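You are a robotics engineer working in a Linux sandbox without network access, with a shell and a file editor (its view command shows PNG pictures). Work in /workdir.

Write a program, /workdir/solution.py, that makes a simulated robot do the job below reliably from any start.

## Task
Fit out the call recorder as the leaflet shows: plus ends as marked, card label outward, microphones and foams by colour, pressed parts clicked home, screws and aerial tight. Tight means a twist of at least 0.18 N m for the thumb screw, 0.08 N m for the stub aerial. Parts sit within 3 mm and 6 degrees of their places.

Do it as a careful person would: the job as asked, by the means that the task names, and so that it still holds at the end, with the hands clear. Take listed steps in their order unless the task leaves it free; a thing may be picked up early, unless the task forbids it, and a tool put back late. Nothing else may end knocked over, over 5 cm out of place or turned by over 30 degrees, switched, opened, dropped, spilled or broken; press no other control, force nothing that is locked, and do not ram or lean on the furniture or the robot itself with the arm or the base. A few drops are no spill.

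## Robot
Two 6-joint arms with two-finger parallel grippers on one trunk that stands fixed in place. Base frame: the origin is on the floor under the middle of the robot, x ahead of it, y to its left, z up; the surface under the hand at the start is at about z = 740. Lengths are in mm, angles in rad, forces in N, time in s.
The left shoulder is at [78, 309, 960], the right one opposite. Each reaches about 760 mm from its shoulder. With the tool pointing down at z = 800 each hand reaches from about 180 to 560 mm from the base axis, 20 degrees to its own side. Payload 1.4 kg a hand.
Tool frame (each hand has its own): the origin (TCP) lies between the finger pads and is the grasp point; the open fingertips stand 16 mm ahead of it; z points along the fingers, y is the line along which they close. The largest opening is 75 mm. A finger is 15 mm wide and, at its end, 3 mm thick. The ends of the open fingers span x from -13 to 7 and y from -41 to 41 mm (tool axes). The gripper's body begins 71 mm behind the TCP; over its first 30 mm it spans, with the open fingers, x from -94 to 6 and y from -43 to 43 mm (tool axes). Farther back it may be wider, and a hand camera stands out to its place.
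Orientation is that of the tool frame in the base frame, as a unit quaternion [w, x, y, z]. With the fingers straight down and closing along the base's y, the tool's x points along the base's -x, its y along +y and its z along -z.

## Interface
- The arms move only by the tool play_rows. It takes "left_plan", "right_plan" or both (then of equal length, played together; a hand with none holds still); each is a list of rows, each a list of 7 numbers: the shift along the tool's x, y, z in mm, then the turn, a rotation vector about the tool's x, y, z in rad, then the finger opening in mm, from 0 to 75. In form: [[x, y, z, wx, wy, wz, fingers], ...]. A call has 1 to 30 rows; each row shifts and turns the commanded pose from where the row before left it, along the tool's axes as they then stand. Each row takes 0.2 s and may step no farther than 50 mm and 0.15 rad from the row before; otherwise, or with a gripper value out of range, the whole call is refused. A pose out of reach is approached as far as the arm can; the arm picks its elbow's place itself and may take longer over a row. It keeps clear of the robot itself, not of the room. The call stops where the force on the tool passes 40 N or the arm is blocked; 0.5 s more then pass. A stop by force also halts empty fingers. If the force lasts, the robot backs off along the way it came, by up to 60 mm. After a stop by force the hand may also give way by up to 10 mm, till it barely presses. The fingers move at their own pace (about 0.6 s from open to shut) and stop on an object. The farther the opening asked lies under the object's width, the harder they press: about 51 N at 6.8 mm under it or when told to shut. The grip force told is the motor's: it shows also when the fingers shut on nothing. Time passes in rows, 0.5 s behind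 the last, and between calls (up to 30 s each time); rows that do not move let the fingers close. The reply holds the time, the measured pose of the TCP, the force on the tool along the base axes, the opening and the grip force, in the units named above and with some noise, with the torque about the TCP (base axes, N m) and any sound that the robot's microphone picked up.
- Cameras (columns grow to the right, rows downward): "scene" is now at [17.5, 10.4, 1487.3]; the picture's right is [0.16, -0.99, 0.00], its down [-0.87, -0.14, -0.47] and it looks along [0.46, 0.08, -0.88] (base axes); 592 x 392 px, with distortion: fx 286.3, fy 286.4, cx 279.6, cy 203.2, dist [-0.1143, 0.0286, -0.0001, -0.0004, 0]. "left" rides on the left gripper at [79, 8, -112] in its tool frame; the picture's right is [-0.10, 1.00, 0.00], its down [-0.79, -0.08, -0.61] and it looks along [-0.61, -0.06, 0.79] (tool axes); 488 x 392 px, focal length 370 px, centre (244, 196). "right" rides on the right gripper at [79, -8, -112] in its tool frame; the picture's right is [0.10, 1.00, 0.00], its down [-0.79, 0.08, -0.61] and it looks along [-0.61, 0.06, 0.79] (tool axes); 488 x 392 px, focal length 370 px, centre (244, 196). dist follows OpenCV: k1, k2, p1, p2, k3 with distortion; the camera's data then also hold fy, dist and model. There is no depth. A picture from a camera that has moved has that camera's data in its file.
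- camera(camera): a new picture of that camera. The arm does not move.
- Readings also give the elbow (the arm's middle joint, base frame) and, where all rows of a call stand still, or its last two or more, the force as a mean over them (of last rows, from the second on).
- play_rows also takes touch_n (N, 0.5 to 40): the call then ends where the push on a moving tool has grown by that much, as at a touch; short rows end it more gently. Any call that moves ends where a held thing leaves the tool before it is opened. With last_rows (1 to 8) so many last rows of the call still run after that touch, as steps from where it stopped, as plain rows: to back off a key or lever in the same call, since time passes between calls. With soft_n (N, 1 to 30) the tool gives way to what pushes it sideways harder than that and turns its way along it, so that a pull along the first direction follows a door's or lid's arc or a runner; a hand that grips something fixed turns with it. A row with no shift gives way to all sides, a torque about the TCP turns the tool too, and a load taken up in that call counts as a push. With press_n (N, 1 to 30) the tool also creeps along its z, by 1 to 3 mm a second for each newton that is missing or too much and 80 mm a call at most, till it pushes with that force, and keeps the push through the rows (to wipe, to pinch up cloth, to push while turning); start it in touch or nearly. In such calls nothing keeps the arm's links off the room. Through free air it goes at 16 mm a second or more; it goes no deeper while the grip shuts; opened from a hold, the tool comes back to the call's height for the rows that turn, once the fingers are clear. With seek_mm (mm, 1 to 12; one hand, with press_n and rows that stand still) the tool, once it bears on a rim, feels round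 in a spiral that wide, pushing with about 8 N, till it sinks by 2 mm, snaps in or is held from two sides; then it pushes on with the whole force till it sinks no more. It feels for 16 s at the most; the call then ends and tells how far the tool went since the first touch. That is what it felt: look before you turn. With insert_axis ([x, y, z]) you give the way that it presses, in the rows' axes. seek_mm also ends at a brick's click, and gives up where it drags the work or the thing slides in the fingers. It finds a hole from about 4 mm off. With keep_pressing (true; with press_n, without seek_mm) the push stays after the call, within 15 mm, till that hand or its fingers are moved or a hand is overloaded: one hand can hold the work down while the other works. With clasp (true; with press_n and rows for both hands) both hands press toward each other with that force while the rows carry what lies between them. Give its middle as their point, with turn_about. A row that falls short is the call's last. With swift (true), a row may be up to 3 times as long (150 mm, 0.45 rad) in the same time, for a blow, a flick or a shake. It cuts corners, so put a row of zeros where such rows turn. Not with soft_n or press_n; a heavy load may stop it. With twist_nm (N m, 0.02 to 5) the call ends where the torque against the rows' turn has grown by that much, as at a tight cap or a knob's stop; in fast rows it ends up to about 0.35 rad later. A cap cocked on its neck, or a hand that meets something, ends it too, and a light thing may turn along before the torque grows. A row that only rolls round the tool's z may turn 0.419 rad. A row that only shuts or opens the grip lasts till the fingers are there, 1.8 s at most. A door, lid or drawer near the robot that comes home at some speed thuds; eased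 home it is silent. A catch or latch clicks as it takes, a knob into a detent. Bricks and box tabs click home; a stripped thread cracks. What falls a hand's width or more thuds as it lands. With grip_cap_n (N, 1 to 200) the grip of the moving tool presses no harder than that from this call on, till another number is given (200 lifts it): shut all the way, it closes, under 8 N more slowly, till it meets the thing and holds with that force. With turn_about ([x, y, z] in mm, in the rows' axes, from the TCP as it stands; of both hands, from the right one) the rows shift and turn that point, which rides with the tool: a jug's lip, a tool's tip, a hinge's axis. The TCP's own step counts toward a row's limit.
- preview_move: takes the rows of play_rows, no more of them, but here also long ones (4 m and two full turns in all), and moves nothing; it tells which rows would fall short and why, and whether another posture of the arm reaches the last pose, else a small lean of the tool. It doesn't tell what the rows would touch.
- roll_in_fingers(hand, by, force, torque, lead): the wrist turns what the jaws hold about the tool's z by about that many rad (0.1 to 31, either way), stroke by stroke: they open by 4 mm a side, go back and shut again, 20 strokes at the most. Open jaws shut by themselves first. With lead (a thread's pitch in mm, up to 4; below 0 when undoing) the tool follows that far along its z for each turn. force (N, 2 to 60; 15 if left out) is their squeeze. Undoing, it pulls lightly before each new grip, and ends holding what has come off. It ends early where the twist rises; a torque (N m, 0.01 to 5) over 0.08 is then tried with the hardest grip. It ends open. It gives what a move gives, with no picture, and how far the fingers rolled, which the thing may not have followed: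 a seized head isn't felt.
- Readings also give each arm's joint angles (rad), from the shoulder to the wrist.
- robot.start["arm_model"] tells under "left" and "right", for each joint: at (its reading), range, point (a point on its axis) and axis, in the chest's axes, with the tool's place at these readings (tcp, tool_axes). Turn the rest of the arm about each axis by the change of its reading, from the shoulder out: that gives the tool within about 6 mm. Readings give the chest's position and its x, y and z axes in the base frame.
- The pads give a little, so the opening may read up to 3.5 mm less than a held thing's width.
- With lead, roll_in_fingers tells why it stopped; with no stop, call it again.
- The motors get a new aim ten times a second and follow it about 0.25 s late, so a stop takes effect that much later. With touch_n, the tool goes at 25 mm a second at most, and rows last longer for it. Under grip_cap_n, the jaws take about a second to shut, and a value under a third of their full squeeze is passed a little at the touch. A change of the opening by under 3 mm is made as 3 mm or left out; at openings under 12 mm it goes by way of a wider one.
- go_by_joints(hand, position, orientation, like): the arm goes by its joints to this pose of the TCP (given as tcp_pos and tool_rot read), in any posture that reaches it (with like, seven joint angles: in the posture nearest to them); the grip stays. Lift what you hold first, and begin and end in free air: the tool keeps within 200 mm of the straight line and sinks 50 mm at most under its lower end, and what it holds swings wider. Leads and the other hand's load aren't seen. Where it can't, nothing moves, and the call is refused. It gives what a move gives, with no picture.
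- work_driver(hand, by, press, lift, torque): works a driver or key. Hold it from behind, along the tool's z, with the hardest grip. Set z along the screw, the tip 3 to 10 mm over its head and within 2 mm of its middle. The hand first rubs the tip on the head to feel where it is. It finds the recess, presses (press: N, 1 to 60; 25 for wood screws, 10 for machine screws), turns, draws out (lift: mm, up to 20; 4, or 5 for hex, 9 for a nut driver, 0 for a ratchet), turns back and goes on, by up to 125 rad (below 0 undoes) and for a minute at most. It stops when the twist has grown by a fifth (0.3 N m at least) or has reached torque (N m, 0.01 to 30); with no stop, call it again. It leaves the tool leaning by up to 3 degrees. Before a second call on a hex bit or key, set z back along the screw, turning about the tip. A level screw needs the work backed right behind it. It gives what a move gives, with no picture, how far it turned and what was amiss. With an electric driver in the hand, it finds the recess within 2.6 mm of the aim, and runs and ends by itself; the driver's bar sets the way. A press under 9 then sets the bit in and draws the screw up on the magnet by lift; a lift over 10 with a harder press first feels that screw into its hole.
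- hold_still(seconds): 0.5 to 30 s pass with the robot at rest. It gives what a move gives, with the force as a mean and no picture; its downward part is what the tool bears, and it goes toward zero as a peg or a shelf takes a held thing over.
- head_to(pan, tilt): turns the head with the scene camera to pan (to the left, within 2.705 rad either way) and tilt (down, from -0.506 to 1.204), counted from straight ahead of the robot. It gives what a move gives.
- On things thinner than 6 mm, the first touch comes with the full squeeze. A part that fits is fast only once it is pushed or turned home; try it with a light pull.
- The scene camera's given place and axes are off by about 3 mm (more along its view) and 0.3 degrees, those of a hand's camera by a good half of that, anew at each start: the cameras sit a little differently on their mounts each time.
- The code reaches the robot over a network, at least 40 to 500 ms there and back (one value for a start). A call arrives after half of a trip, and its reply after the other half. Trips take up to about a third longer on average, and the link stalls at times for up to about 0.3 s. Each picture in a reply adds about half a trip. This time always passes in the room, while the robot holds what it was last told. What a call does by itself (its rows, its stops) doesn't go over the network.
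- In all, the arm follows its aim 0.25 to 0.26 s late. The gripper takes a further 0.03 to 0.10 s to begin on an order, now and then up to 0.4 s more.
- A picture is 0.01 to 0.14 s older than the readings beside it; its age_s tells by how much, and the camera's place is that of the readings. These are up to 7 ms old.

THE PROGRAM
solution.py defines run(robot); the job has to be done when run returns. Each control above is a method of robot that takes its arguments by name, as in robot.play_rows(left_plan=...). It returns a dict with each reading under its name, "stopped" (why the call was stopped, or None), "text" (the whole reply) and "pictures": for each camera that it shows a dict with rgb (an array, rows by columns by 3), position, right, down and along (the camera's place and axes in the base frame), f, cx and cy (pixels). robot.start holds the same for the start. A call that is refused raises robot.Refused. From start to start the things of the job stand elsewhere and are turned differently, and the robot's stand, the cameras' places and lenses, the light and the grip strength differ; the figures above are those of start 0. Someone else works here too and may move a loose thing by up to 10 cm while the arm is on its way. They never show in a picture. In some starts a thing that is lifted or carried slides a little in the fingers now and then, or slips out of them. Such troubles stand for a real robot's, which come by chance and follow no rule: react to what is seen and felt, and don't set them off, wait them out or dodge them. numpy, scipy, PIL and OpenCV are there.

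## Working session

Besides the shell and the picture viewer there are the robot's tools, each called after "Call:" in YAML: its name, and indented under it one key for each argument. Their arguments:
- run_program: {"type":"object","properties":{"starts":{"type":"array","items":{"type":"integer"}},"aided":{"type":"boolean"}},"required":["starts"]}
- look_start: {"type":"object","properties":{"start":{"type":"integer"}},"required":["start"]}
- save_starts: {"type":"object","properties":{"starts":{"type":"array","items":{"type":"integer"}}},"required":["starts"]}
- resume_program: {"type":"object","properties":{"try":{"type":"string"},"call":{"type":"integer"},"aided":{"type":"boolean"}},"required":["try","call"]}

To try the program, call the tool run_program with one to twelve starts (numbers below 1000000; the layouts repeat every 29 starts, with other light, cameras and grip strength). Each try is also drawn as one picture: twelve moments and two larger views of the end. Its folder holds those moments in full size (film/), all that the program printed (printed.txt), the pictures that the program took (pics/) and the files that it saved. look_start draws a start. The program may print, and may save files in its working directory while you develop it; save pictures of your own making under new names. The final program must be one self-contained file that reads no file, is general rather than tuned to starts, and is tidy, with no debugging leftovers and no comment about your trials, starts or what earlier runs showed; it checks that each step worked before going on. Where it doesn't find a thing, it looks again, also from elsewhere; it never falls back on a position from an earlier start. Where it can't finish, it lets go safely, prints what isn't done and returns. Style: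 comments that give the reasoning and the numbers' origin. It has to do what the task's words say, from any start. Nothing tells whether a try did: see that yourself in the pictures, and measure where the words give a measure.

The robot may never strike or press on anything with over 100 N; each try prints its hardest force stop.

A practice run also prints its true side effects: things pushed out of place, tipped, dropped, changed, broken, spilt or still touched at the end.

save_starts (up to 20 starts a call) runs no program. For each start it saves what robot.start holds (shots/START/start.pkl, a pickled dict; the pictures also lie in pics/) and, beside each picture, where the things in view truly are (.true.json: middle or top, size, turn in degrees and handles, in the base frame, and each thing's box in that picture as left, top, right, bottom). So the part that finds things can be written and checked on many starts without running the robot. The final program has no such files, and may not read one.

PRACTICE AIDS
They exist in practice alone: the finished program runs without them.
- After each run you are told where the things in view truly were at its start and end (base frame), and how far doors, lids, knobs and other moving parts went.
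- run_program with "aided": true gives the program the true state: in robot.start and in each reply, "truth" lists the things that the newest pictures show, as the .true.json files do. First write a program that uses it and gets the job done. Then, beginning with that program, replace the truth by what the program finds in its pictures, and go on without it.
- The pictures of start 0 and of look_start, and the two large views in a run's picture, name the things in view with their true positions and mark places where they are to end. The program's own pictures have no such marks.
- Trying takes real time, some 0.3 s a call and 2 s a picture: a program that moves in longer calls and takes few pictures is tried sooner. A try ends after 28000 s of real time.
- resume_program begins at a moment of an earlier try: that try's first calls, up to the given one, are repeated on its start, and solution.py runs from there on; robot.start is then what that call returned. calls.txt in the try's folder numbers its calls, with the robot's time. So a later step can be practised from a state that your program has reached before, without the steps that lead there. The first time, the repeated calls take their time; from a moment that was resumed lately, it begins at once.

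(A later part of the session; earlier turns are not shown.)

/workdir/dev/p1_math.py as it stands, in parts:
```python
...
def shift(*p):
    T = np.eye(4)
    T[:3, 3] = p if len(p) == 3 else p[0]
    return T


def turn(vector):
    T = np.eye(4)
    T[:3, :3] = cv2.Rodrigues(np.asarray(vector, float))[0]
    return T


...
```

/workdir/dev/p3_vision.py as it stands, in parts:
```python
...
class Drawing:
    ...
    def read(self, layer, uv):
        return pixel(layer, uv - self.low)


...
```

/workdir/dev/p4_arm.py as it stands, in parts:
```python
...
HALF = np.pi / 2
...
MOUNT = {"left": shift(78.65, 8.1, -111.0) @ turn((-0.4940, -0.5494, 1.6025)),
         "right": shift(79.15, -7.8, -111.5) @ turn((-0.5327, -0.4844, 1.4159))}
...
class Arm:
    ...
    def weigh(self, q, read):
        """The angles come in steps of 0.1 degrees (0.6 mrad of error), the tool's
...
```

```bash
cd /workdir && cat dev/p4_arm.py
```

```text
from p3_vision import *

# --------------------------------------------------------------------- arm
# Joint angles q are counted from the posture with the upper arm upright and
# the tool straight down; the lengths are those of robot.start["arm_model"].
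HALF = np.pi / 2
LOW = np.array([-2.58, -1.536, 0.035 - HALF, -1.536 - HALF, -1.536, -2.059])
HIGH = np.array([2.58, 2.059, 3.054 - HALF, 1.536 - HALF, 1.536, 2.059])
LINKS = [(Z, (0, 0, 0)), (Y, (20, 0, 0)), (Y, (0, 0, 264)), (Y, (245, 0, 60)), (X, (0, 0, -74)), (Z, (0, 0, 0))]
DOWN = turn(np.pi * Y)
FLANGE = DOWN @ shift(44, 0, 166.3)
FOREARM, BEND = np.hypot(245, 60), np.arctan2(245, 60)
# The hand cameras' mean places on the tool; each start's own is measured.
MOUNT = {"left": shift(78.65, 8.1, -111.0) @ turn((-0.4940, -0.5494, 1.6025)),
         "right": shift(79.15, -7.8, -111.5) @ turn((-0.5327, -0.4844, 1.4159))}
# Measured on the joints: stiffness in N mm / rad, the lag behind the command
# that friction causes, and half the play between motor and link, in rad.
STIFF = np.array([80, 80, 80, 10, 10, 10]) * 1e3
DRAG = np.array([5.5, 21, 13, 12, 10, 9]) * 1e-3
PLAY = np.array([3, 0, 0, 0, 1.5, 1.5]) * 1e-3
# What a fit of joint offsets and the foot's place leaves over, in mm and rad.
STRAY = np.repeat([0.6, 0.003], 3)


def chain(q):
    """The six joints' frames and the tool's, seen from the arm's foot."""
    frames, T = [], np.eye(4)
    for (axis, offset), angle in zip(LINKS, q):
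        step = turn(axis * angle)
        step[:3, 3] = offset
        T = T @ step
        frames.append(T)
    return frames + [T @ FLANGE]


def angles(T):
    """The inverse of chain() with the elbow up; None out of reach."""
    wrist = T[:3, 3] - T[:3, :3] @ (44, 0, 166.3)
    swing = np.arctan2(wrist[1], wrist[0])
    M = (turn(-swing * Z) @ T @ DOWN)[:3, :3]
    pitch = np.arctan2(M[0, 2], M[2, 2])
    x, z = np.hypot(*wrist[:2]) - 20 + 74 * np.sin(pitch), wrist[2] + 74 * np.cos(pitch)
    cos = (x * x + z * z - 264 ** 2 - FOREARM ** 2) / (2 * 264 * FOREARM)
    if abs(cos) > 1:
        return None
    elbow = np.arccos(cos)
    shoulder = np.arctan2(x, z) - np.arctan2(FOREARM * np.sin(elbow), 264 + FOREARM * cos)
    return np.array([swing, shoulder, elbow - BEND, pitch - shoulder - elbow + BEND,
                     np.arcsin(min(max(-M[1, 2], -1), 1)), np.arctan2(M[1, 0], M[1, 1])])


def slack(q):
    """How far a posture is from the joints' ends and from the stretched elbow."""
    return float(min((q - LOW).min(), (HIGH - q).min(), q[2] + BEND - 0.15))


def jacobian(frames, point):
    """Shift of a point, and the turn, for each joint (base axes)."""
    axes = np.array([F[:3, :3] @ axis for F, (axis, _) in zip(frames, LINKS)])
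    return np.vstack([np.cross(axes, point - np.array([F[:3, 3] for F in frames[:6]])).T, axes.T])


def finger_balls():
    """Balls (x, y, z, radius) that fill the finger on the +y side when shut."""
    balls = []
    for z in (14.8, 10, 5, 0, -6, -13, -21, -30, -40, -50, -60):
        far, inner, outer = (np.interp(z, SECTIONS[:, 0], SECTIONS[:, k]) for k in (1, 2, 3))
        r = (outer - inner) / 2
        balls += [(x, inner + r, z, r) for x in np.linspace(far + r, 6.4 - r, int((6.4 - far) / (4 + r)) + 1)]
    return np.array(balls)


FINGER = finger_balls()
PALM = np.array([(x, y, -86, 15) for x in (-79, -56, -33, -9) for y in (-29, -10, 10, 29)]
                + [(x, y, z, 4) for x in (-90, 2) for y in np.linspace(-40, 40, 7) for z in (-75, -97)]
                + [(-44, 0, z, 34) for z in (-115, -140, -166)]
                + [(x, 0, -124, 10) for x in range(-5, 80, 14)]       # the camera's stalk
                + [(86, 0, -122, 26)], float)                         # the camera, on either hand


def hand_balls(opening):
    finger = FINGER + (0, opening / 2, 0, 0)
    return np.vstack([finger, finger * (1, -1, 1, 1), PALM])


def moved(T, balls):
    return np.c_[apply(T, balls[:, :3]), balls[:, 3]]


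def camera_pose(picture):
    return frame(picture["right"], picture["along"], picture["position"])


class Obstacles:
    """Boxes and cylinders, as (pose, half sizes, is round), and the table."""

    def __init__(self, solids, balls=None):
        self.poses = np.array([s[0] for s in solids]).reshape(-1, 4, 4)
        self.half = np.array([s[1] for s in solids], float).reshape(-1, 3)
        self.round = np.array([s[2] for s in solids], bool)
        self.span = np.einsum("kij,kj->ki", np.abs(self.poses[:, :3, :3]), self.half)
        self.balls = balls      # the other arm

    def distances(self, balls, far=30.0, table=True):
        """Each ball's distance from the nearest obstacle, `far` at most."""
        p, r = balls[:, :3], balls[:, 3]
        out = np.minimum(p[:, 2] - TABLE, far + r) if table else far + r
        close = (np.abs(p[:, None] - self.poses[:, :3, 3]) < self.span + (r + far)[:, None, None]).all(-1)
        i, k = np.nonzero(close)
        local = np.abs(np.einsum("ni,nij->nj", p[i] - self.poses[k, :3, 3], self.poses[k, :3, :3]))
        local[:, 0] = np.where(self.round[k], np.hypot(local[:, 0], local[:, 1]), local[:, 0])
        local[self.round[k], 1] = -1e3
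        d = local - self.half[k]
        np.minimum.at(out, i, np.sqrt((np.maximum(d, 0) ** 2).sum(1)) + np.minimum(d.max(1, initial=-1e3), 0))
        if self.balls is not None:
            # The robot keeps its arms apart by itself; 20 mm more spares it that.
            big = np.flatnonzero(r > 12)
            apart = np.linalg.norm(p[big, None] - self.balls[:, :3], axis=-1) - self.balls[:, 3]
            out[big] = np.minimum(out[big], apart.min(1) - 20)
        return out - r

    def clearance(self, balls, **options):
        return float(self.distances(balls, **options).min())


class Belief:
    """A Kalman filter over the errors of arms, cameras and things. Each look
    ties a thing to a camera, and so mends both by what is least sure."""

    def __init__(self):
        self.cov, self.nodes = np.zeros((0, 0)), []

    def add(self, node, spread):
        node.slot = slice(len(self.cov), len(self.cov) + len(spread))
        self.cov = np.pad(self.cov, (0, len(spread)))
        self.nodes.append(node)
        self.reset(node.slot, spread)

    def reset(self, slot, spread):
        self.cov[slot] = self.cov[:, slot] = 0
        self.loosen(slot, spread)

    def loosen(self, slot, spread):
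        self.cov[slot, slot] += np.diag(np.square(spread))

    def update(self, A, S, x, C):
        """A maps the errors to a motion of covariance S, which was found to be x with covariance C."""
        K = self.cov @ A.T @ np.linalg.inv(S)
        self.cov -= K @ (S - C) @ K.T
        self.cov = (self.cov + self.cov.T) / 2
        for node in self.nodes:
            node.correct(K[node.slot] @ x)


class Body:
    """A thing or the head's camera. It lies at `local` on its parent: the
    base (None), another thing or a hand."""

    def __init__(self, belief, name, kind=None):
        self.belief, self.name, self.kind = belief, name, kind
        self.parent, self.local = None, np.eye(4)
        self.known = self.fitted = False
        belief.add(self, np.zeros(6))

    @property
    def base(self):
        return np.eye(4) if self.parent is None else self.parent.pose

    @property
    def pose(self):
        return self.base @ self.local

    @property
    def centre(self):
        return apply(self.pose, self.kind.middle if self.kind else np.zeros(3))

    def put(self, pose, spread, parent=None):
        """Sets the pose, with its scatter in the parent's axes."""
        self.parent, self.known = parent, True
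        self.local = inv(self.base) @ pose
        self.belief.reset(self.slot, spread)

    def motion(self, point):
        """How each error of the filter moves a point of this body."""
        A = np.zeros((6, len(self.belief.cov))) if self.parent is None else self.parent.motion(point)
        A[:, self.slot] = lever(self.base, self.centre, point)
        return A

    def correct(self, x):
        self.local = about(apply(self.local, self.kind.middle if self.kind else np.zeros(3)), x) @ self.local


class Arm:
    """One arm. All poses are true ones: the readings' errors (an offset on each
    joint, a misplaced foot and a stray rest at the tool) are measured by eye."""

    def __init__(self, robot, belief, name):
        self.robot, self.belief, self.name = robot, belief, name
        self.side = 1 if name == "left" else -1
        self.stand = shift(60, 300 * self.side, 960)
        self.error = np.zeros(18)
        belief.add(self, np.r_[[0.015, 0.015, 0.015, 0.035, 0.035, 0.04], [5] * 3, [0.01] * 3, STRAY])
        self.correct(self.error)
        self.mount, self.told_mount = MOUNT[name], None
        self.q = np.zeros(6)
        self.heard = ""
        self.take(robot.start)
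        self.grip = self.width
        self.aim = self.motors.copy()           # the commanded joint angles

    def correct(self, x):
        self.error = self.error + x
        self.foot, self.stray = self.stand @ nudge(self.error[6:12]), nudge(self.error[12:])

    def motion(self, point):
        frames, A = self.frames(self.q), np.zeros((6, len(self.belief.cov)))
        A[:, self.slot] = np.hstack([jacobian(frames, point), lever(self.foot, self.foot[:3, 3], point),
                                     lever(frames[-1], frames[-1][:3, 3], point)])
        return A

    def take(self, reply):
        s, a = self.side, np.radians(np.degrees(reply[self.name + "_joint angles"]).round(1))
        read = shift(reply[self.name + "_tcp_pos"])
        read[:3, :3] = Rotation.from_quat(np.roll(reply[self.name + "_tool_rot"], -1)).as_matrix()
        self.weigh(np.array([-s * a[0], a[1], a[3] - HALF, a[4] - HALF, s * (a[5] - HALF), s * a[6]]), read)
        self.width = reply[self.name + "_grip_width"]
        self.reply = reply

    def weigh(self, q, read):
        """The angles come in steps of 0.1 degrees (0.6 mrad of error), the tool's
        place to 0.1 mm and its turn to 0.8 mrad; all are weighed together."""
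        frames = [self.stand @ F for F in chain(q)]
        T = frames[-1]
        J, noise = jacobian(frames, T[:3, 3]), np.diag((np.repeat([0.1, 8e-4], 3) / 6e-4) ** 2)
        self.motors = q + J.T @ np.linalg.solve(J @ J.T + noise, np.r_[(read - T)[:3, 3], rotvec(read @ inv(T))])
        q = np.clip(self.q, self.motors - PLAY, self.motors + PLAY)
        # The stray error belongs to a posture, so it fades as the arm moves on.
        keep, part = np.exp(-norm(q - self.q) / 0.7), slice(self.slot.stop - 6, self.slot.stop)
        self.belief.cov[part] *= keep
        self.belief.cov[:, part] *= keep
        self.belief.loosen(part, STRAY * np.sqrt(1 - keep ** 2))
        self.correct(np.r_[np.zeros(12), (keep - 1) * self.error[12:]])
        self.q = q

    def frames(self, q):
        frames = [self.foot @ F for F in chain(q + self.error[:6])]
        return frames[:6] + [frames[6] @ self.stray]

    @property
    def pose(self):
        return self.frames(self.q)[-1]

    def solve(self, T, margin=0.07):
        """The readings that put the tool at T, if it can go there."""
        q = angles(inv(self.foot) @ T @ inv(self.stray))
        if q is None or slack(q) < margin or slack(q - self.error[:6]) < margin:
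            return None
        return q - self.error[:6]

    def balls(self, q, hand):
        """The arm as balls, given those that ride on the tool."""
        frames = self.frames(q)
        shoulder, elbow, wrist, bend = (frames[k][:3, 3] for k in (1, 2, 3, 4))
        along = np.linspace(0.2, 1, 5)[:, None]
        links = np.vstack([shoulder + (elbow - shoulder) * along, elbow + (wrist - elbow) * along,
                           bend + 40 * frames[3][:3, 0]])
        return np.vstack([moved(frames[-1], hand), np.c_[links, np.full(len(links), 46)]])

    def play(self, aims, **options):
        """Sends commanded joint angles as rows, cut to the rows' limits."""
        rows, last = [], self.aim
        T = chain(last)[-1]
        for aim in aims:
            n = int(np.abs(aim - last).max() / 0.12) + 1
            while True:
                poses = [chain(last + (aim - last) * k / n)[-1] for k in range(1, n + 1)]
                steps = [gap(A, B) for A, B in zip([T] + poses, poses)]
                if all(norm(s[:3]) < 48 and norm(s[3:]) < 0.145 for s in steps):
                    break
                n += 1
            rows += [[*map(float, s), float(self.grip)] for s in steps]
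            last, T = aim, poses[-1]
        self.aim = last.copy()
        for k in range(0, len(rows), 30):
            self.take(self.robot.play_rows(**{self.name + "_plan": rows[k:k + 30]}, **options))
            self.heard += self.reply["text"]
            if self.reply["stopped"]:
                self.aim = self.motors.copy()
                return False
        return True

    def resync(self):
        """Rows are relative, so after a stop the command is set anew, in free air."""
        T = self.stand @ chain(self.motors)[-1]
        self.aim = self.motors.copy()
        self.take(self.robot.go_by_joints(hand=self.name, position=T[:3, 3].tolist(),
                                          orientation=np.roll(Rotation.from_matrix(T[:3, :3]).as_quat(), 1).tolist()))

    def follow(self, path, rest=2, **options):
        """Goes along joint angles, leading each joint by its friction."""
        aims, lead, last = [], np.clip(self.aim - self.q, -DRAG - PLAY, DRAG + PLAY), self.q
        for q in path:
            lead = np.where(np.abs(q - last) > 1e-3, np.sign(q - last) * (DRAG + PLAY), lead)
            aims.append(q + lead)
            last = q
        return self.play(aims + aims[-1:] * rest, **options)

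    def line(self, T, step=15.0, start=None):
        """Joint angles along the straight way to T; None if it leaves the reach."""
        start = self.pose if start is None else start
        way = gap(start, T)
        n = int(max(norm(way[:3]) / step, norm(way[3:]) / 0.08)) + 1
        path = [self.solve(start @ nudge(way * k / n), 0.02) for k in range(1, n + 1)]
        return None if any(q is None for q in path) else path

    def set_grip(self, opening, **options):
        self.grip = opening
        return self.play([self.aim], **options)
```

```bash
cd /workdir && cat dev/dv.py dev/sheet.py; cat solution.py; ls tmp; cat shots/0/pics/000_scene.true.json | head -80; cat start0/pics/000_scene.json
```

```text
"""dev helpers"""
import pickle,sys,time
from p3_vision import *
from sheet import sheet
np.set_printoptions(precision=3,suppress=True,linewidth=170)
MOUNT={'left':shift(78.8,7.85,-112.25)@turn((-0.4962,-0.5475,1.6018)),'right':shift(78.95,-7.55,-112.8)@turn((-0.5335,-0.4838,1.4157))}
def campose(P):
    return frame(P['right'],P['along'],P['position'])
def gain_of(rgb):
    a=rgb.reshape(-1,3).astype(np.float32);s=a.sum(1)+1
    k=(s>250)&(abs((a[:,0]-a[:,2])/s-0.09)<0.06)
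    return MAT/np.median(a[k],0)
def overlay(view,outs,Ts=None,sc=2,gamma=0.7):
    im=cv2.resize((255*np.clip(view.rgb/230,0,1)**gamma).astype(np.uint8),None,fx=sc,fy=sc,interpolation=cv2.INTER_CUBIC)
    for k,o in enumerate(outs):
        d=o.offsets(Ts[k]) if Ts is not None else np.zeros(o.count)
        w=o.match(d,0.8)[1] if hasattr(o,'found') else np.ones(o.count)
        for uv,ww in zip(o.uv+o.normal*d[:,None],w):
            u,v=np.rint((uv+.5)*sc-.5).astype(int); im[max(v-1,0):v+1,max(u-1,0):u+1]=(0,255,255) if ww>.5 else (255,0,255)
    return im
import sys,pickle,cv2,numpy as np
def sheet(ims,out,cols=3,sc=1):
    ims=[cv2.resize(i,None,fx=sc,fy=sc,interpolation=cv2.INTER_CUBIC) if sc!=1 else i for i in ims]
    H=max(i.shape[0] for i in ims);W=max(i.shape[1] for i in ims)
    rows=(len(ims)+cols-1)//cols; S=np.zeros((rows*H,cols*W,3),np.uint8)
    for k,i in enumerate(ims): S[k//cols*H:k//cols*H+i.shape[0],k%cols*W:k%cols*W+i.shape[1]]=i
    cv2.imwrite(out,S[:,:,::-1])
if __name__=='__main__':
    S=pickle.load(open(sys.argv[1]+'/shots.pkl','rb')); idx=[int(x) for x in sys.argv[2].split(',')]
    sheet([S[i]['rgb'][::-1,::-1].copy() if S[i]['cam']!='scene' and len(sys.argv)>5 else S[i]['rgb'] for i in idx],'/workdir/tmp/a.png',int(sys.argv[3]),float(sys.argv[4]))
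import sys; sys.path.insert(0,'/workdir/dev')
from p4_arm import *
np.set_printoptions(precision=2,suppress=True,linewidth=170)
def run(robot):
    a=Arm(robot,'left');a.resync();rng=np.random.default_rng(1);D=np.array([5.5,22,13,12,10,9])*1e-3;out=[]
    for k in range(21):
        mode=k%3
        T=shift(380+rng.uniform(-30,30),80+rng.uniform(-30,30),850)@turn(Z*rng.uniform(-1.5,.3))@DOWN
        a.follow([a.solve(shift(0,0,30)@T)],0);a.follow(a.line(T),2)
        es=[];lag={(j,s):s*D[j] for j in(3,4) for s in(-1,1)};way=np.ones(6)
        for i in range(5):
            miss=(T[:3,3]-a.tool()[:3,3])[:2];es.append(norm(miss))
            if i==4: break
            st=np.zeros(6);J=a.jacobian(a.q);st[3:5]=np.linalg.solve(J[:2,3:5],miss);use=np.abs(st)*np.linalg.norm(J[:2],axis=0)>.25
            aim=a.aim.copy();back=a.aim.copy();m0=a.motors.copy()
            if i==0: aim[:3]=back[:3]=a.motors[:3]+.5*(a.aim-a.motors)[:3]
            for j in(3,4):
                if not use[j]: continue
                s=int(np.sign(st[j])) if mode==0 or i==0 else int(way[j]);way[j]=s
                aim[j]=a.q[j]+st[j]+s*PLAY[j]+lag[j,s];back[j]=aim[j] if mode==0 else min(s*a.motors[j],s*(a.q[j]+st[j]))*s-s*(D[j]+(.008 if mode==1 else .02))
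            a.play([aim]*2 if mode==0 else [back,back,aim,aim])
            for j in(3,4):
                if use[j]:
                    s=int(way[j]);now=a.aim[j]-a.motors[j]
                    if mode: a.q[j]=a.motors[j]-s*PLAY[j]
                    lag[j,s]=now if abs(a.motors[j]-m0[j])>1.2e-3 or mode else now+s*1e-3
        m0=a.motors.copy();p0=a.tool()[:3,3];aim=a.aim.copy();aim[3:]=a.motors[3:]+.3*(a.aim-a.motors)[3:];aim[1]=a.motors[1]+D[1]+.012
        a.play([aim,aim]);print(mode,np.array(es),'drop',(a.motors-m0)*1e3);out.append([mode]+es)
    out=np.array(out)
    for m in range(3): print(m,np.median(out[out[:,0]==m,1:],0),(out[out[:,0]==m,2:]<.5).mean())
a.png
an1.py
b.png
ba.pkl
ba.py
cal1.py
cal2.pkl
cal2.py
cal3.pkl
cal3.py
cal4.pkl
cal4.py
crop.py
f_left.png
f_right.png
fing.py
kin0.py
kin1.py
kin2.py
m1.py
m2.py
m3.py
m4.py
ortho.py
s1.png
s2.png
s3.png
sheet0.png
sheet1.png
sheet2.png
sheet3.png
sheet4.png
survey.py
tri.py
{"time_s": 0.0, "things": [{"name": "recorder case", "centre": [685.0, -21.0, 764.0], "size": [230.0, 162.0, 49.0], "yaw": 86.0, "tilt": 0, "foot_top_z": [740.0, 789.0], "box": [281, 110, 358, 163]}, {"name": "drier canister", "centre": [427.0, 339.0, 749.0], "size": [19.0, 19.0, 30.0], "yaw": 90.0, "tilt": 90, "foot_top_z": [737.0, 762.0], "box": [190, 181, 198, 193]}, {"name": "recorder lid", "centre": [714.0, 382.0, 760.0], "size": [230.0, 120.0, 41.0], "yaw": -74.0, "tilt": 0, "foot_top_z": [740.0, 781.0], "box": [173, 100, 241, 134]}, {"name": "recorder cell", "centre": [358.0, 112.0, 753.0], "size": [48.0, 26.0, 26.0], "yaw": 44.0, "tilt": 0, "foot_top_z": [740.0, 766.0], "box": [255, 208, 272, 226]}, {"name": "recorder cell", "centre": [480.0, 444.0, 753.0], "size": [48.0, 26.0, 26.0], "yaw": 117.0, "tilt": 0, "foot_top_z":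 [740.0, 766.0], "box": [159, 161, 176, 174]}, {"name": "recorder cell", "centre": [281.0, 269.0, 753.0], "size": [48.0, 26.0, 26.0], "yaw": 139.0, "tilt": 0, "foot_top_z": [740.0, 766.0], "box": [193, 225, 213, 242]}, {"name": "recorder cell", "centre": [448.0, -53.0, 753.0], "size": [48.0, 26.0, 26.0], "yaw": 129.0, "tilt": 0, "foot_top_z": [740.0, 766.0], "box": [314, 191, 333, 205]}, {"name": "memory card", "centre": [480.0, 343.0, 765.0], "size": [24.0, 2.0, 32.0], "yaw": -90.0, "tilt": 0, "foot_top_z": [749.0, 781.0], "box": [192, 166, 201, 171]}, {"name": "thumb screw", "centre": [332.0, -227.0, 753.0], "size": [25.0, 25.0, 46.0], "yaw": 68.0, "tilt": 90, "foot_top_z": [740.0, 765.0], "box": [374, 239, 393, 252]}, {"name": "thumb screw", "centre": [266.0, -215.0, 749.0], "size": [25.0, 25.0, 46.0], "yaw": 66.0, "tilt": 72, "foot_top_z": [730.0, 768.0], "box": [369, 262, 388, 274]}, {"name": "red microphone", "centre": [622.0, -176.0, 750.0], "size": [21.0, 21.0, 65.0], "yaw": 161.0, "tilt": 94, "foot_top_z": [736.0, 765.0], "box": [359, 150, 375, 166]}, {"name": "yellow microphone", "centre": [537.0, -229.0, 790.0], "size": [21.0, 21.0, 65.0], "yaw": -93.0, "tilt": 0, "foot_top_z": [758.0, 823.0], "box": [381, 166, 393, 180]}, {"name": "red foam windshield", "centre": [477.0, -166.0, 790.0], "size": [32.0, 32.0, 40.0], "yaw": -93.0, "tilt": 0, "foot_top_z": [770.0, 810.0], "box": [359, 181, 372, 197]}, {"name": "yellow foam windshield", "centre": [474.0, -226.0, 790.0], "size": [32.0, 32.0, 40.0], "yaw": -93.0, "tilt": 0, "foot_top_z": [770.0, 810.0], "box": [379, 185, 393, 200]}, {"name": "drilled block", "centre": [506.0, -258.0, 759.0], "size": [240.0, 120.0, 38.0], "yaw": -93.0, "tilt": 0, "foot_top_z": [740.0, 778.0], "box": [351, 165, 434, 218]}, {"name": "cell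 board", "centre": [515.0, 265.0, 750.0], "size": [220.0, 130.0, 21.0], "yaw": -90.0, "tilt": 0, "foot_top_z": [740.0, 761.0], "box": [185, 147, 263, 190]}]}{"position": [17.5, 10.4, 1487.3], "right": [0.1615, -0.9869, 0.0], "down": [-0.8709, -0.1426, -0.4704], "along": [0.4642, 0.076, -0.8825], "f": 286.3, "cx": 279.6, "cy": 203.2, "fy": 286.4, "dist": [-0.1143, 0.0286, -0.0001, -0.0004, 0], "model": "radial", "age_s": 0.088}
```

View /workdir/start0/pics/000_scene.png

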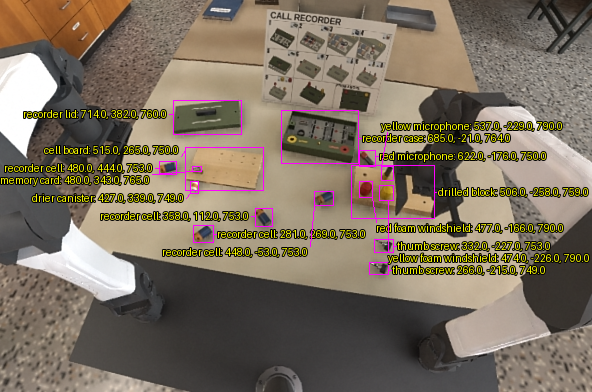

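```bash
cd /workdir && python -c "
import pickle,numpy as np
S=pickle.load(open('runs/009_start29/shots.pkl','rb'))
for s in S: print({k:(v if not hasattr(v,'shape') else v.shape) for k,v in s.items() if k not in('truth',)})
for t in S[0]['truth']: print(t)
st=pickle.load(open('shots/0/start.pkl','rb'));print(st.keys());print(st['pictures'].keys())
"; cat tmp/cal4.py
```

```text
{'position': (3,), 'right': (3,), 'down': (3,), 'along': (3,), 'f': 280.0, 'cx': 279.6, 'cy': 203.2, 'fy': 280.1, 'dist': (5,), 'model': 'radial', 'age_s': 0.019, 'rgb': (392, 592, 3), 'cam': 'scene', 'tag': 'clear', 'q': {'left': array([ 1.30906583,  0.16580847, -0.03882733, -0.11464392, -0.00225556,
       -0.00351072]), 'right': array([-1.30908726,  0.16385118, -0.03497009, -0.12081527,  0.00324234,
        0.0105143 ])}, 'width': {'left': 74.9, 'right': 74.9}}
{'position': (3,), 'right': (3,), 'down': (3,), 'along': (3,), 'f': 369.7, 'cx': 244.0, 'cy': 196.0, 'age_s': 0.051, 'rgb': (392, 488, 3), 'cam': 'left', 'tag': 'side', 'q': {'left': array([ 0.11287375,  0.33306741, -0.07878695, -0.28083815,  0.00164771,
        1.08451398]), 'right': array([-1.30908726,  0.16385118, -0.03497009, -0.12081527,  0.00324234,
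        0.0105143 ])}, 'width': {'left': 74.9, 'right': 74.9}}
{'position': (3,), 'right': (3,), 'down': (3,), 'along': (3,), 'f': 369.7, 'cx': 244.0, 'cy': 196.0, 'age_s': 0.049, 'rgb': (392, 488, 3), 'cam': 'left', 'tag': 'mid', 'q': {'left': array([-0.6185    ,  0.30867602,  0.25282985, -1.05395469,  0.00849708,
        0.01155493]), 'right': array([-1.30908726,  0.16385118, -0.03497009, -0.12081527,  0.00324234,
        0.0105143 ])}, 'width': {'left': 74.9, 'right': 74.9}}
{'position': (3,), 'right': (3,), 'down': (3,), 'along': (3,), 'f': 369.7, 'cx': 244.0, 'cy': 196.0, 'age_s': 0.045, 'rgb': (392, 488, 3), 'cam': 'right', 'tag': 'side', 'q': {'left': array([ 1.31293797,  0.16797587, -0.03683059, -0.10680461, -0.0023353 ,
       -0.0054897 ]), 'right': array([-0.11307372,  0.32812321, -0.04881752, -0.2779115 , -0.00574657,
       -1.08451393])}, 'width': {'left': 74.9, 'right': 74.9}}
{'position': (3,), 'right': (3,), 'down': (3,), 'along': (3,), 'f': 369.7, 'cx': 244.0, 'cy': 196.0, 'age_s': 0.042, 'rgb': (392, 488, 3), 'cam': 'right', 'tag': 'mid', 'q': {'left': array([ 1.31293797,  0.16797587, -0.03683059, -0.10680461, -0.0023353 ,
       -0.0054897 ]), 'right': array([ 0.6169265 ,  0.31116348,  0.25360279, -1.0535401 , -0.01273289,
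       -0.01149179])}, 'width': {'left': 74.9, 'right': 74.9}}
{'name': 'recorder case', 'centre': [685.0, -21.0, 764.0], 'size': [230.0, 162.0, 49.0], 'yaw': 86.0, 'tilt': 0, 'foot_top_z': [740.0, 789.0]}
{'name': 'drier canister', 'centre': [427.0, 339.0, 749.0], 'size': [19.0, 19.0, 30.0], 'yaw': 90.0, 'tilt': 90, 'foot_top_z': [737.0, 762.0]}
{'name': 'recorder lid', 'centre': [714.0, 382.0, 760.0], 'size': [230.0, 120.0, 41.0], 'yaw': -74.0, 'tilt': 0, 'foot_top_z': [740.0, 781.0]}
{'name': 'recorder cell', 'centre': [358.0, 112.0, 753.0], 'size': [48.0, 26.0, 26.0], 'yaw': 44.0, 'tilt': 0, 'foot_top_z': [740.0, 766.0]}
{'name': 'recorder cell', 'centre': [480.0, 444.0, 753.0], 'size': [48.0, 26.0, 26.0], 'yaw': 117.0, 'tilt': 0, 'foot_top_z': [740.0, 766.0]}
{'name': 'recorder cell', 'centre': [281.0, 269.0, 753.0], 'size': [48.0, 26.0, 26.0], 'yaw': 139.0, 'tilt': 0, 'foot_top_z': [740.0, 766.0]}
{'name': 'recorder cell', 'centre': [448.0, -53.0, 753.0], 'size': [48.0, 26.0, 26.0], 'yaw': 129.0, 'tilt': 0, 'foot_top_z': [740.0, 766.0]}
{'name': 'memory card', 'centre': [480.0, 343.0, 765.0], 'size': [24.0, 2.0, 32.0], 'yaw': -90.0, 'tilt': 0, 'foot_top_z': [749.0, 781.0]}
{'name': 'thumb screw', 'centre': [332.0, -227.0, 753.0], 'size': [25.0, 25.0, 46.0], 'yaw': 68.0, 'tilt': 90, 'foot_top_z': [740.0, 765.0]}
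{'name': 'thumb screw', 'centre': [266.0, -215.0, 749.0], 'size': [25.0, 25.0, 46.0], 'yaw': 66.0, 'tilt': 72, 'foot_top_z': [730.0, 768.0]}
{'name': 'stub aerial', 'centre': [535.0, -334.0, 804.0], 'size': [21.0, 21.0, 69.0], 'yaw': -93.0, 'tilt': 0, 'foot_top_z': [770.0, 839.0]}
{'name': 'red microphone', 'centre': [622.0, -176.0, 750.0], 'size': [21.0, 21.0, 65.0], 'yaw': 161.0, 'tilt': 94, 'foot_top_z': [736.0, 765.0]}
{'name': 'yellow microphone', 'centre': [537.0, -229.0, 790.0], 'size': [21.0, 21.0, 65.0], 'yaw': -93.0, 'tilt': 0, 'foot_top_z': [758.0, 823.0]}
{'name': 'red foam windshield', 'centre': [477.0, -166.0, 790.0], 'size': [32.0, 32.0, 40.0], 'yaw': -93.0, 'tilt': 0, 'foot_top_z': [770.0, 810.0]}
{'name': 'yellow foam windshield', 'centre': [474.0, -226.0, 790.0], 'size': [32.0, 32.0, 40.0], 'yaw': -93.0, 'tilt': 0, 'foot_top_z': [770.0, 810.0]}
dict_keys(['stopped', 'text', 't', 'left_tcp_pos', 'left_tool_rot', 'left_force', 'left_torque', 'left_grip_width', 'left_grip_force', 'left_joint angles', 'left_elbow', 'right_tcp_pos', 'right_tool_rot', 'right_force', 'right_torque', 'right_grip_width', 'right_grip_force', 'right_joint angles', 'right_elbow', 'chest position', 'chest axes', 'head pan, tilt', 'pictures', 'arm_model'])
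dict_keys(['scene', 'right', 'left'])
import sys; sys.path.insert(0,'/workdir/dev')
from dv import *
import gm
G=dict(x=5.3,xb=5.3,z0=16,a0=-3,o0=2,i0=0,z1=11,a1=-10,o1=3,z2=-11,a2=-30,o2=7.5,i2=.3,z3=-52,a3=-72,o3=26,i3=3.5,z4=-61,a4=-76,o4=24.5,z5=0,o5=5,a5=-20)
def finger(G,s):
    g=type('g',(),G);m=Mesh()
    secs=[(g.z4,g.a4,g.i3,g.o4,g.xb),(g.z3,g.a3,g.i3,g.o3,g.xb),(g.z2,g.a2,g.i2,g.o2,g.x),(g.z1,g.a1,0,g.o1,g.x),(g.z0,g.a0,g.i0,g.o0,g.x)];secs=[a[:4]+(g.x,) for a in secs]
    m.loft([[(x,s*a,z),(xx,s*a,z),(xx,s*b,z),(x,s*b,z)][::s] for z,x,a,b,xx in secs],[gm.FINGER]*6)
    if s>0: m.box((-12,6.5),(-36,25),(-72,-61),gm.FINGER,False)
    return m.done()
B=gm.body();data=[];keys={}
for run in('007_start23','007_start15'):
    for P in pickle.load(open(f'runs/{run}/shots.pkl','rb')):
        if P['tag']=='fing': data.append((keys.setdefault(run+P['cam'],len(keys)),P['cam'],P['read'][P['cam']+'_grip_width'],P))
print([d[2] for d in data])
for s in range(29):
    st=pickle.load(open(f'shots/{s}/start.pkl','rb'))
    for h in('left','right'): data.append((keys.setdefault(str(s)+h,len(keys)),h,st[h+'_grip_width'],st['pictures'][h]))
V=[View(P['rgb']*gain_of(P['rgb']).astype(np.float32),369.7,(P['cx']-.5,P['cy']-.5),MOUNT[h]) for k,h,w,P in data]
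free=[k for k in G if k not in('z5','o5','a5','z4','a4','o4')];nK=len(keys);D=np.zeros((nK,6));sp=np.r_[np.tile([1]*3+[.004]*3,nK),[4]*len(free)]
for it,(reach,blur) in enumerate([(12,6),(10,4),(8,3),(6,2.5),(5,2),(4,1.5),(3,1),(3,1),(3,.8),(3,.8)]+[(3,.8)]*12):
    F={s:finger(G,s) for s in(-1,1)};dF={s:[finger({**G,k:G[k]+.01},s) for k in free] for s in(-1,1)}
    x=np.r_[D.ravel(),np.zeros(len(free))];H=np.diag(sp**-2.);g=x/sp**2;sup=[]
    for (k,h,w,P),v in zip(data,V):
        v.pose=MOUNT[h]@nudge(D[k]);items=[(F[s],shift(0,s*w/2,0)) for s in(-1,1)]+[(B,np.eye(4))];v.outs=[]
        for j,s in enumerate((-1,1)):
            o=Outline(v,items,j,most=300);o.search(reach);L=inv(v.pose)@items[j][1];now=o.offsets(L);miss,wt=o.match(now,blur);wt=wt/(1+blur**2)*(np.linalg.norm(o.step,axis=1)>50);sup.append(o.support(now));v.outs.append(o)
            Jc=np.array([(o.offsets(inv(nudge(d))@L)-now)/d.sum() for d in np.diag([1e-3]*3+[1e-5]*3)]).T;Jp=[]
            for m in dF[s]: o.lay_on(m);Jp.append((o.offsets(L)-now)/.01)
            J=np.c_[Jc,np.array(Jp).T];idx=np.r_[6*k+np.arange(6),6*nK+np.arange(len(free))];H[np.ix_(idx,idx)]+=J.T@(J*wt[:,None]);g[idx]+=J.T@(wt*miss)
    dx=-np.linalg.solve(H,g);D+=dx[:6*nK].reshape(-1,6)
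    for j,k in enumerate(free): G[k]=float(G[k]+dx[6*nK+j])
    print(it,np.mean(sup))
print({k:round(x,2) for k,x in G.items()})
for h in('left','right'):
    d=D[[i for n,i in keys.items() if n.endswith(h)]];print(h,d.mean(0),d.std(0))
print(D[:4])
sheet([overlay(V[i],V[i].outs) for i in(0,3,30,41)],'tmp/a.png',2)

pickle.dump((G,{n:D[i] for n,i in keys.items()}),open('tmp/cal4.pkl','wb'))
```

```bash
cd /workdir && python - <<'E'
import re
s=open('dev/p4_arm.py').read()
s=s.replace('''MOUNT = {"left": shift(78.65, 8.1, -111.0) @ turn((-0.4940, -0.5494, 1.6025)),
         "right": shift(79.15, -7.8, -111.5) @ turn((-0.5327, -0.4844, 1.4159))}''','''MOUNT = {"left": shift(78.55, 8.07, -110.89) @ turn((-0.4940, -0.5450, 1.6024)),
         "right": shift(79.19, -7.81, -111.47) @ turn((-0.5327, -0.4831, 1.4159))}''')
s=s.replace('''def camera_pose(picture):''','''def read_pose(reply, name):
    T = shift(reply[name + "_tcp_pos"])
    T[:3, :3] = Rotation.from_quat(np.roll(reply[name + "_tool_rot"], -1)).as_matrix()
    return T


def camera_pose(picture):''')
s=s.replace('''        read = shift(reply[self.name + "_tcp_pos"])
        read[:3, :3] = Rotation.from_quat(np.roll(reply[self.name + "_tool_rot"], -1)).as_matrix()
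        self.weigh(np.array([-s * a[0], a[1], a[3] - HALF, a[4] - HALF, s * (a[5] - HALF), s * a[6]]), read)
''','''        self.weigh(np.array([-s * a[0], a[1], a[3] - HALF, a[4] - HALF, s * (a[5] - HALF), s * a[6]]),
                   read_pose(reply, self.name))
''')
open('dev/p4_arm.py','w').write(s)
E
python - <<'E'
import sys,pickle,json; sys.path.insert(0,'/workdir/dev')
from p4_arm import *
np.set_printoptions(precision=4,suppress=True,linewidth=170)
for h in('left','right'):
    G=[]
    for s in range(29):
        st=pickle.load(open(f'/workdir/shots/{s}/start.pkl','rb'))
        G.append(gap(MOUNT[h],inv(read_pose(st,h))@camera_pose(st['pictures'][h])))
    G=np.array(G);print(h,G.mean(0),G.std(0))
import collections
R=collections.defaultdict(list)
for s in range(29):
    for t in json.load(open(f'/workdir/shots/{s}/pics/000_scene.true.json'))['things']: R[t['name']].append(t['centre']+[t['foot_top_z'][0]])
for n,v in R.items(): v=np.array(v);print(n,len(v),v.min(0),v.max(0))
st=pickle.load(open(f'/workdir/shots/3/start.pkl','rb'));print(st['chest position'],st['chest axes'],st['head pan, tilt'])
E
```

```text
left [-0.2518  0.6532 -1.2033 -0.003  -0.     -0.    ] [0.5521 0.5046 0.3711 0.0013 0.0013 0.0011]
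right [ 0.2171  1.0098 -0.9006 -0.001   0.     -0.    ] [0.5313 0.4892 0.4115 0.0013 0.0013 0.0014]
recorder case 29 [ 372. -202.  764.  740.] [694. 205. 764. 740.]
drier canister 29 [ 262. -127.  749.  737.] [711. 627. 764. 749.]
recorder lid 29 [ 630. -199.  760.  740.] [802. 522. 760. 740.]
recorder cell 114 [ 255. -259.  753.  735.] [728. 555. 762. 749.]
memory card 29 [414. 124. 765. 749.] [544. 545. 765. 749.]
thumb screw 58 [ 246. -599.  749.  730.] [600. -73. 770. 747.]
red microphone 29 [ 450. -392.  750.  733.] [719.  62. 790. 758.]
yellow microphone 27 [ 522. -483.  750.  733.] [ 669. -103.  790.  758.]
red foam windshield 29 [ 331. -374.  790.  770.] [532.  15. 790. 770.]
yellow foam windshield 28 [ 330. -434.  790.  770.] [521. -45. 790. 770.]
drilled block 19 [ 396. -465.  759.  740.] [ 529. -175.  759.  740.]
cell board 20 [446. 116. 750. 740.] [533. 466. 750. 740.]
stub aerial 24 [ 393. -542.  804.  770.] [ 566. -150.  804.  770.]
[0.0, 0.1, 960.2] [[1.0, -0.0004, 0.0], [0.0004, 1.0, 0.0], [0.0, 0.0, 1.0]] [0.047, 1.002]
```

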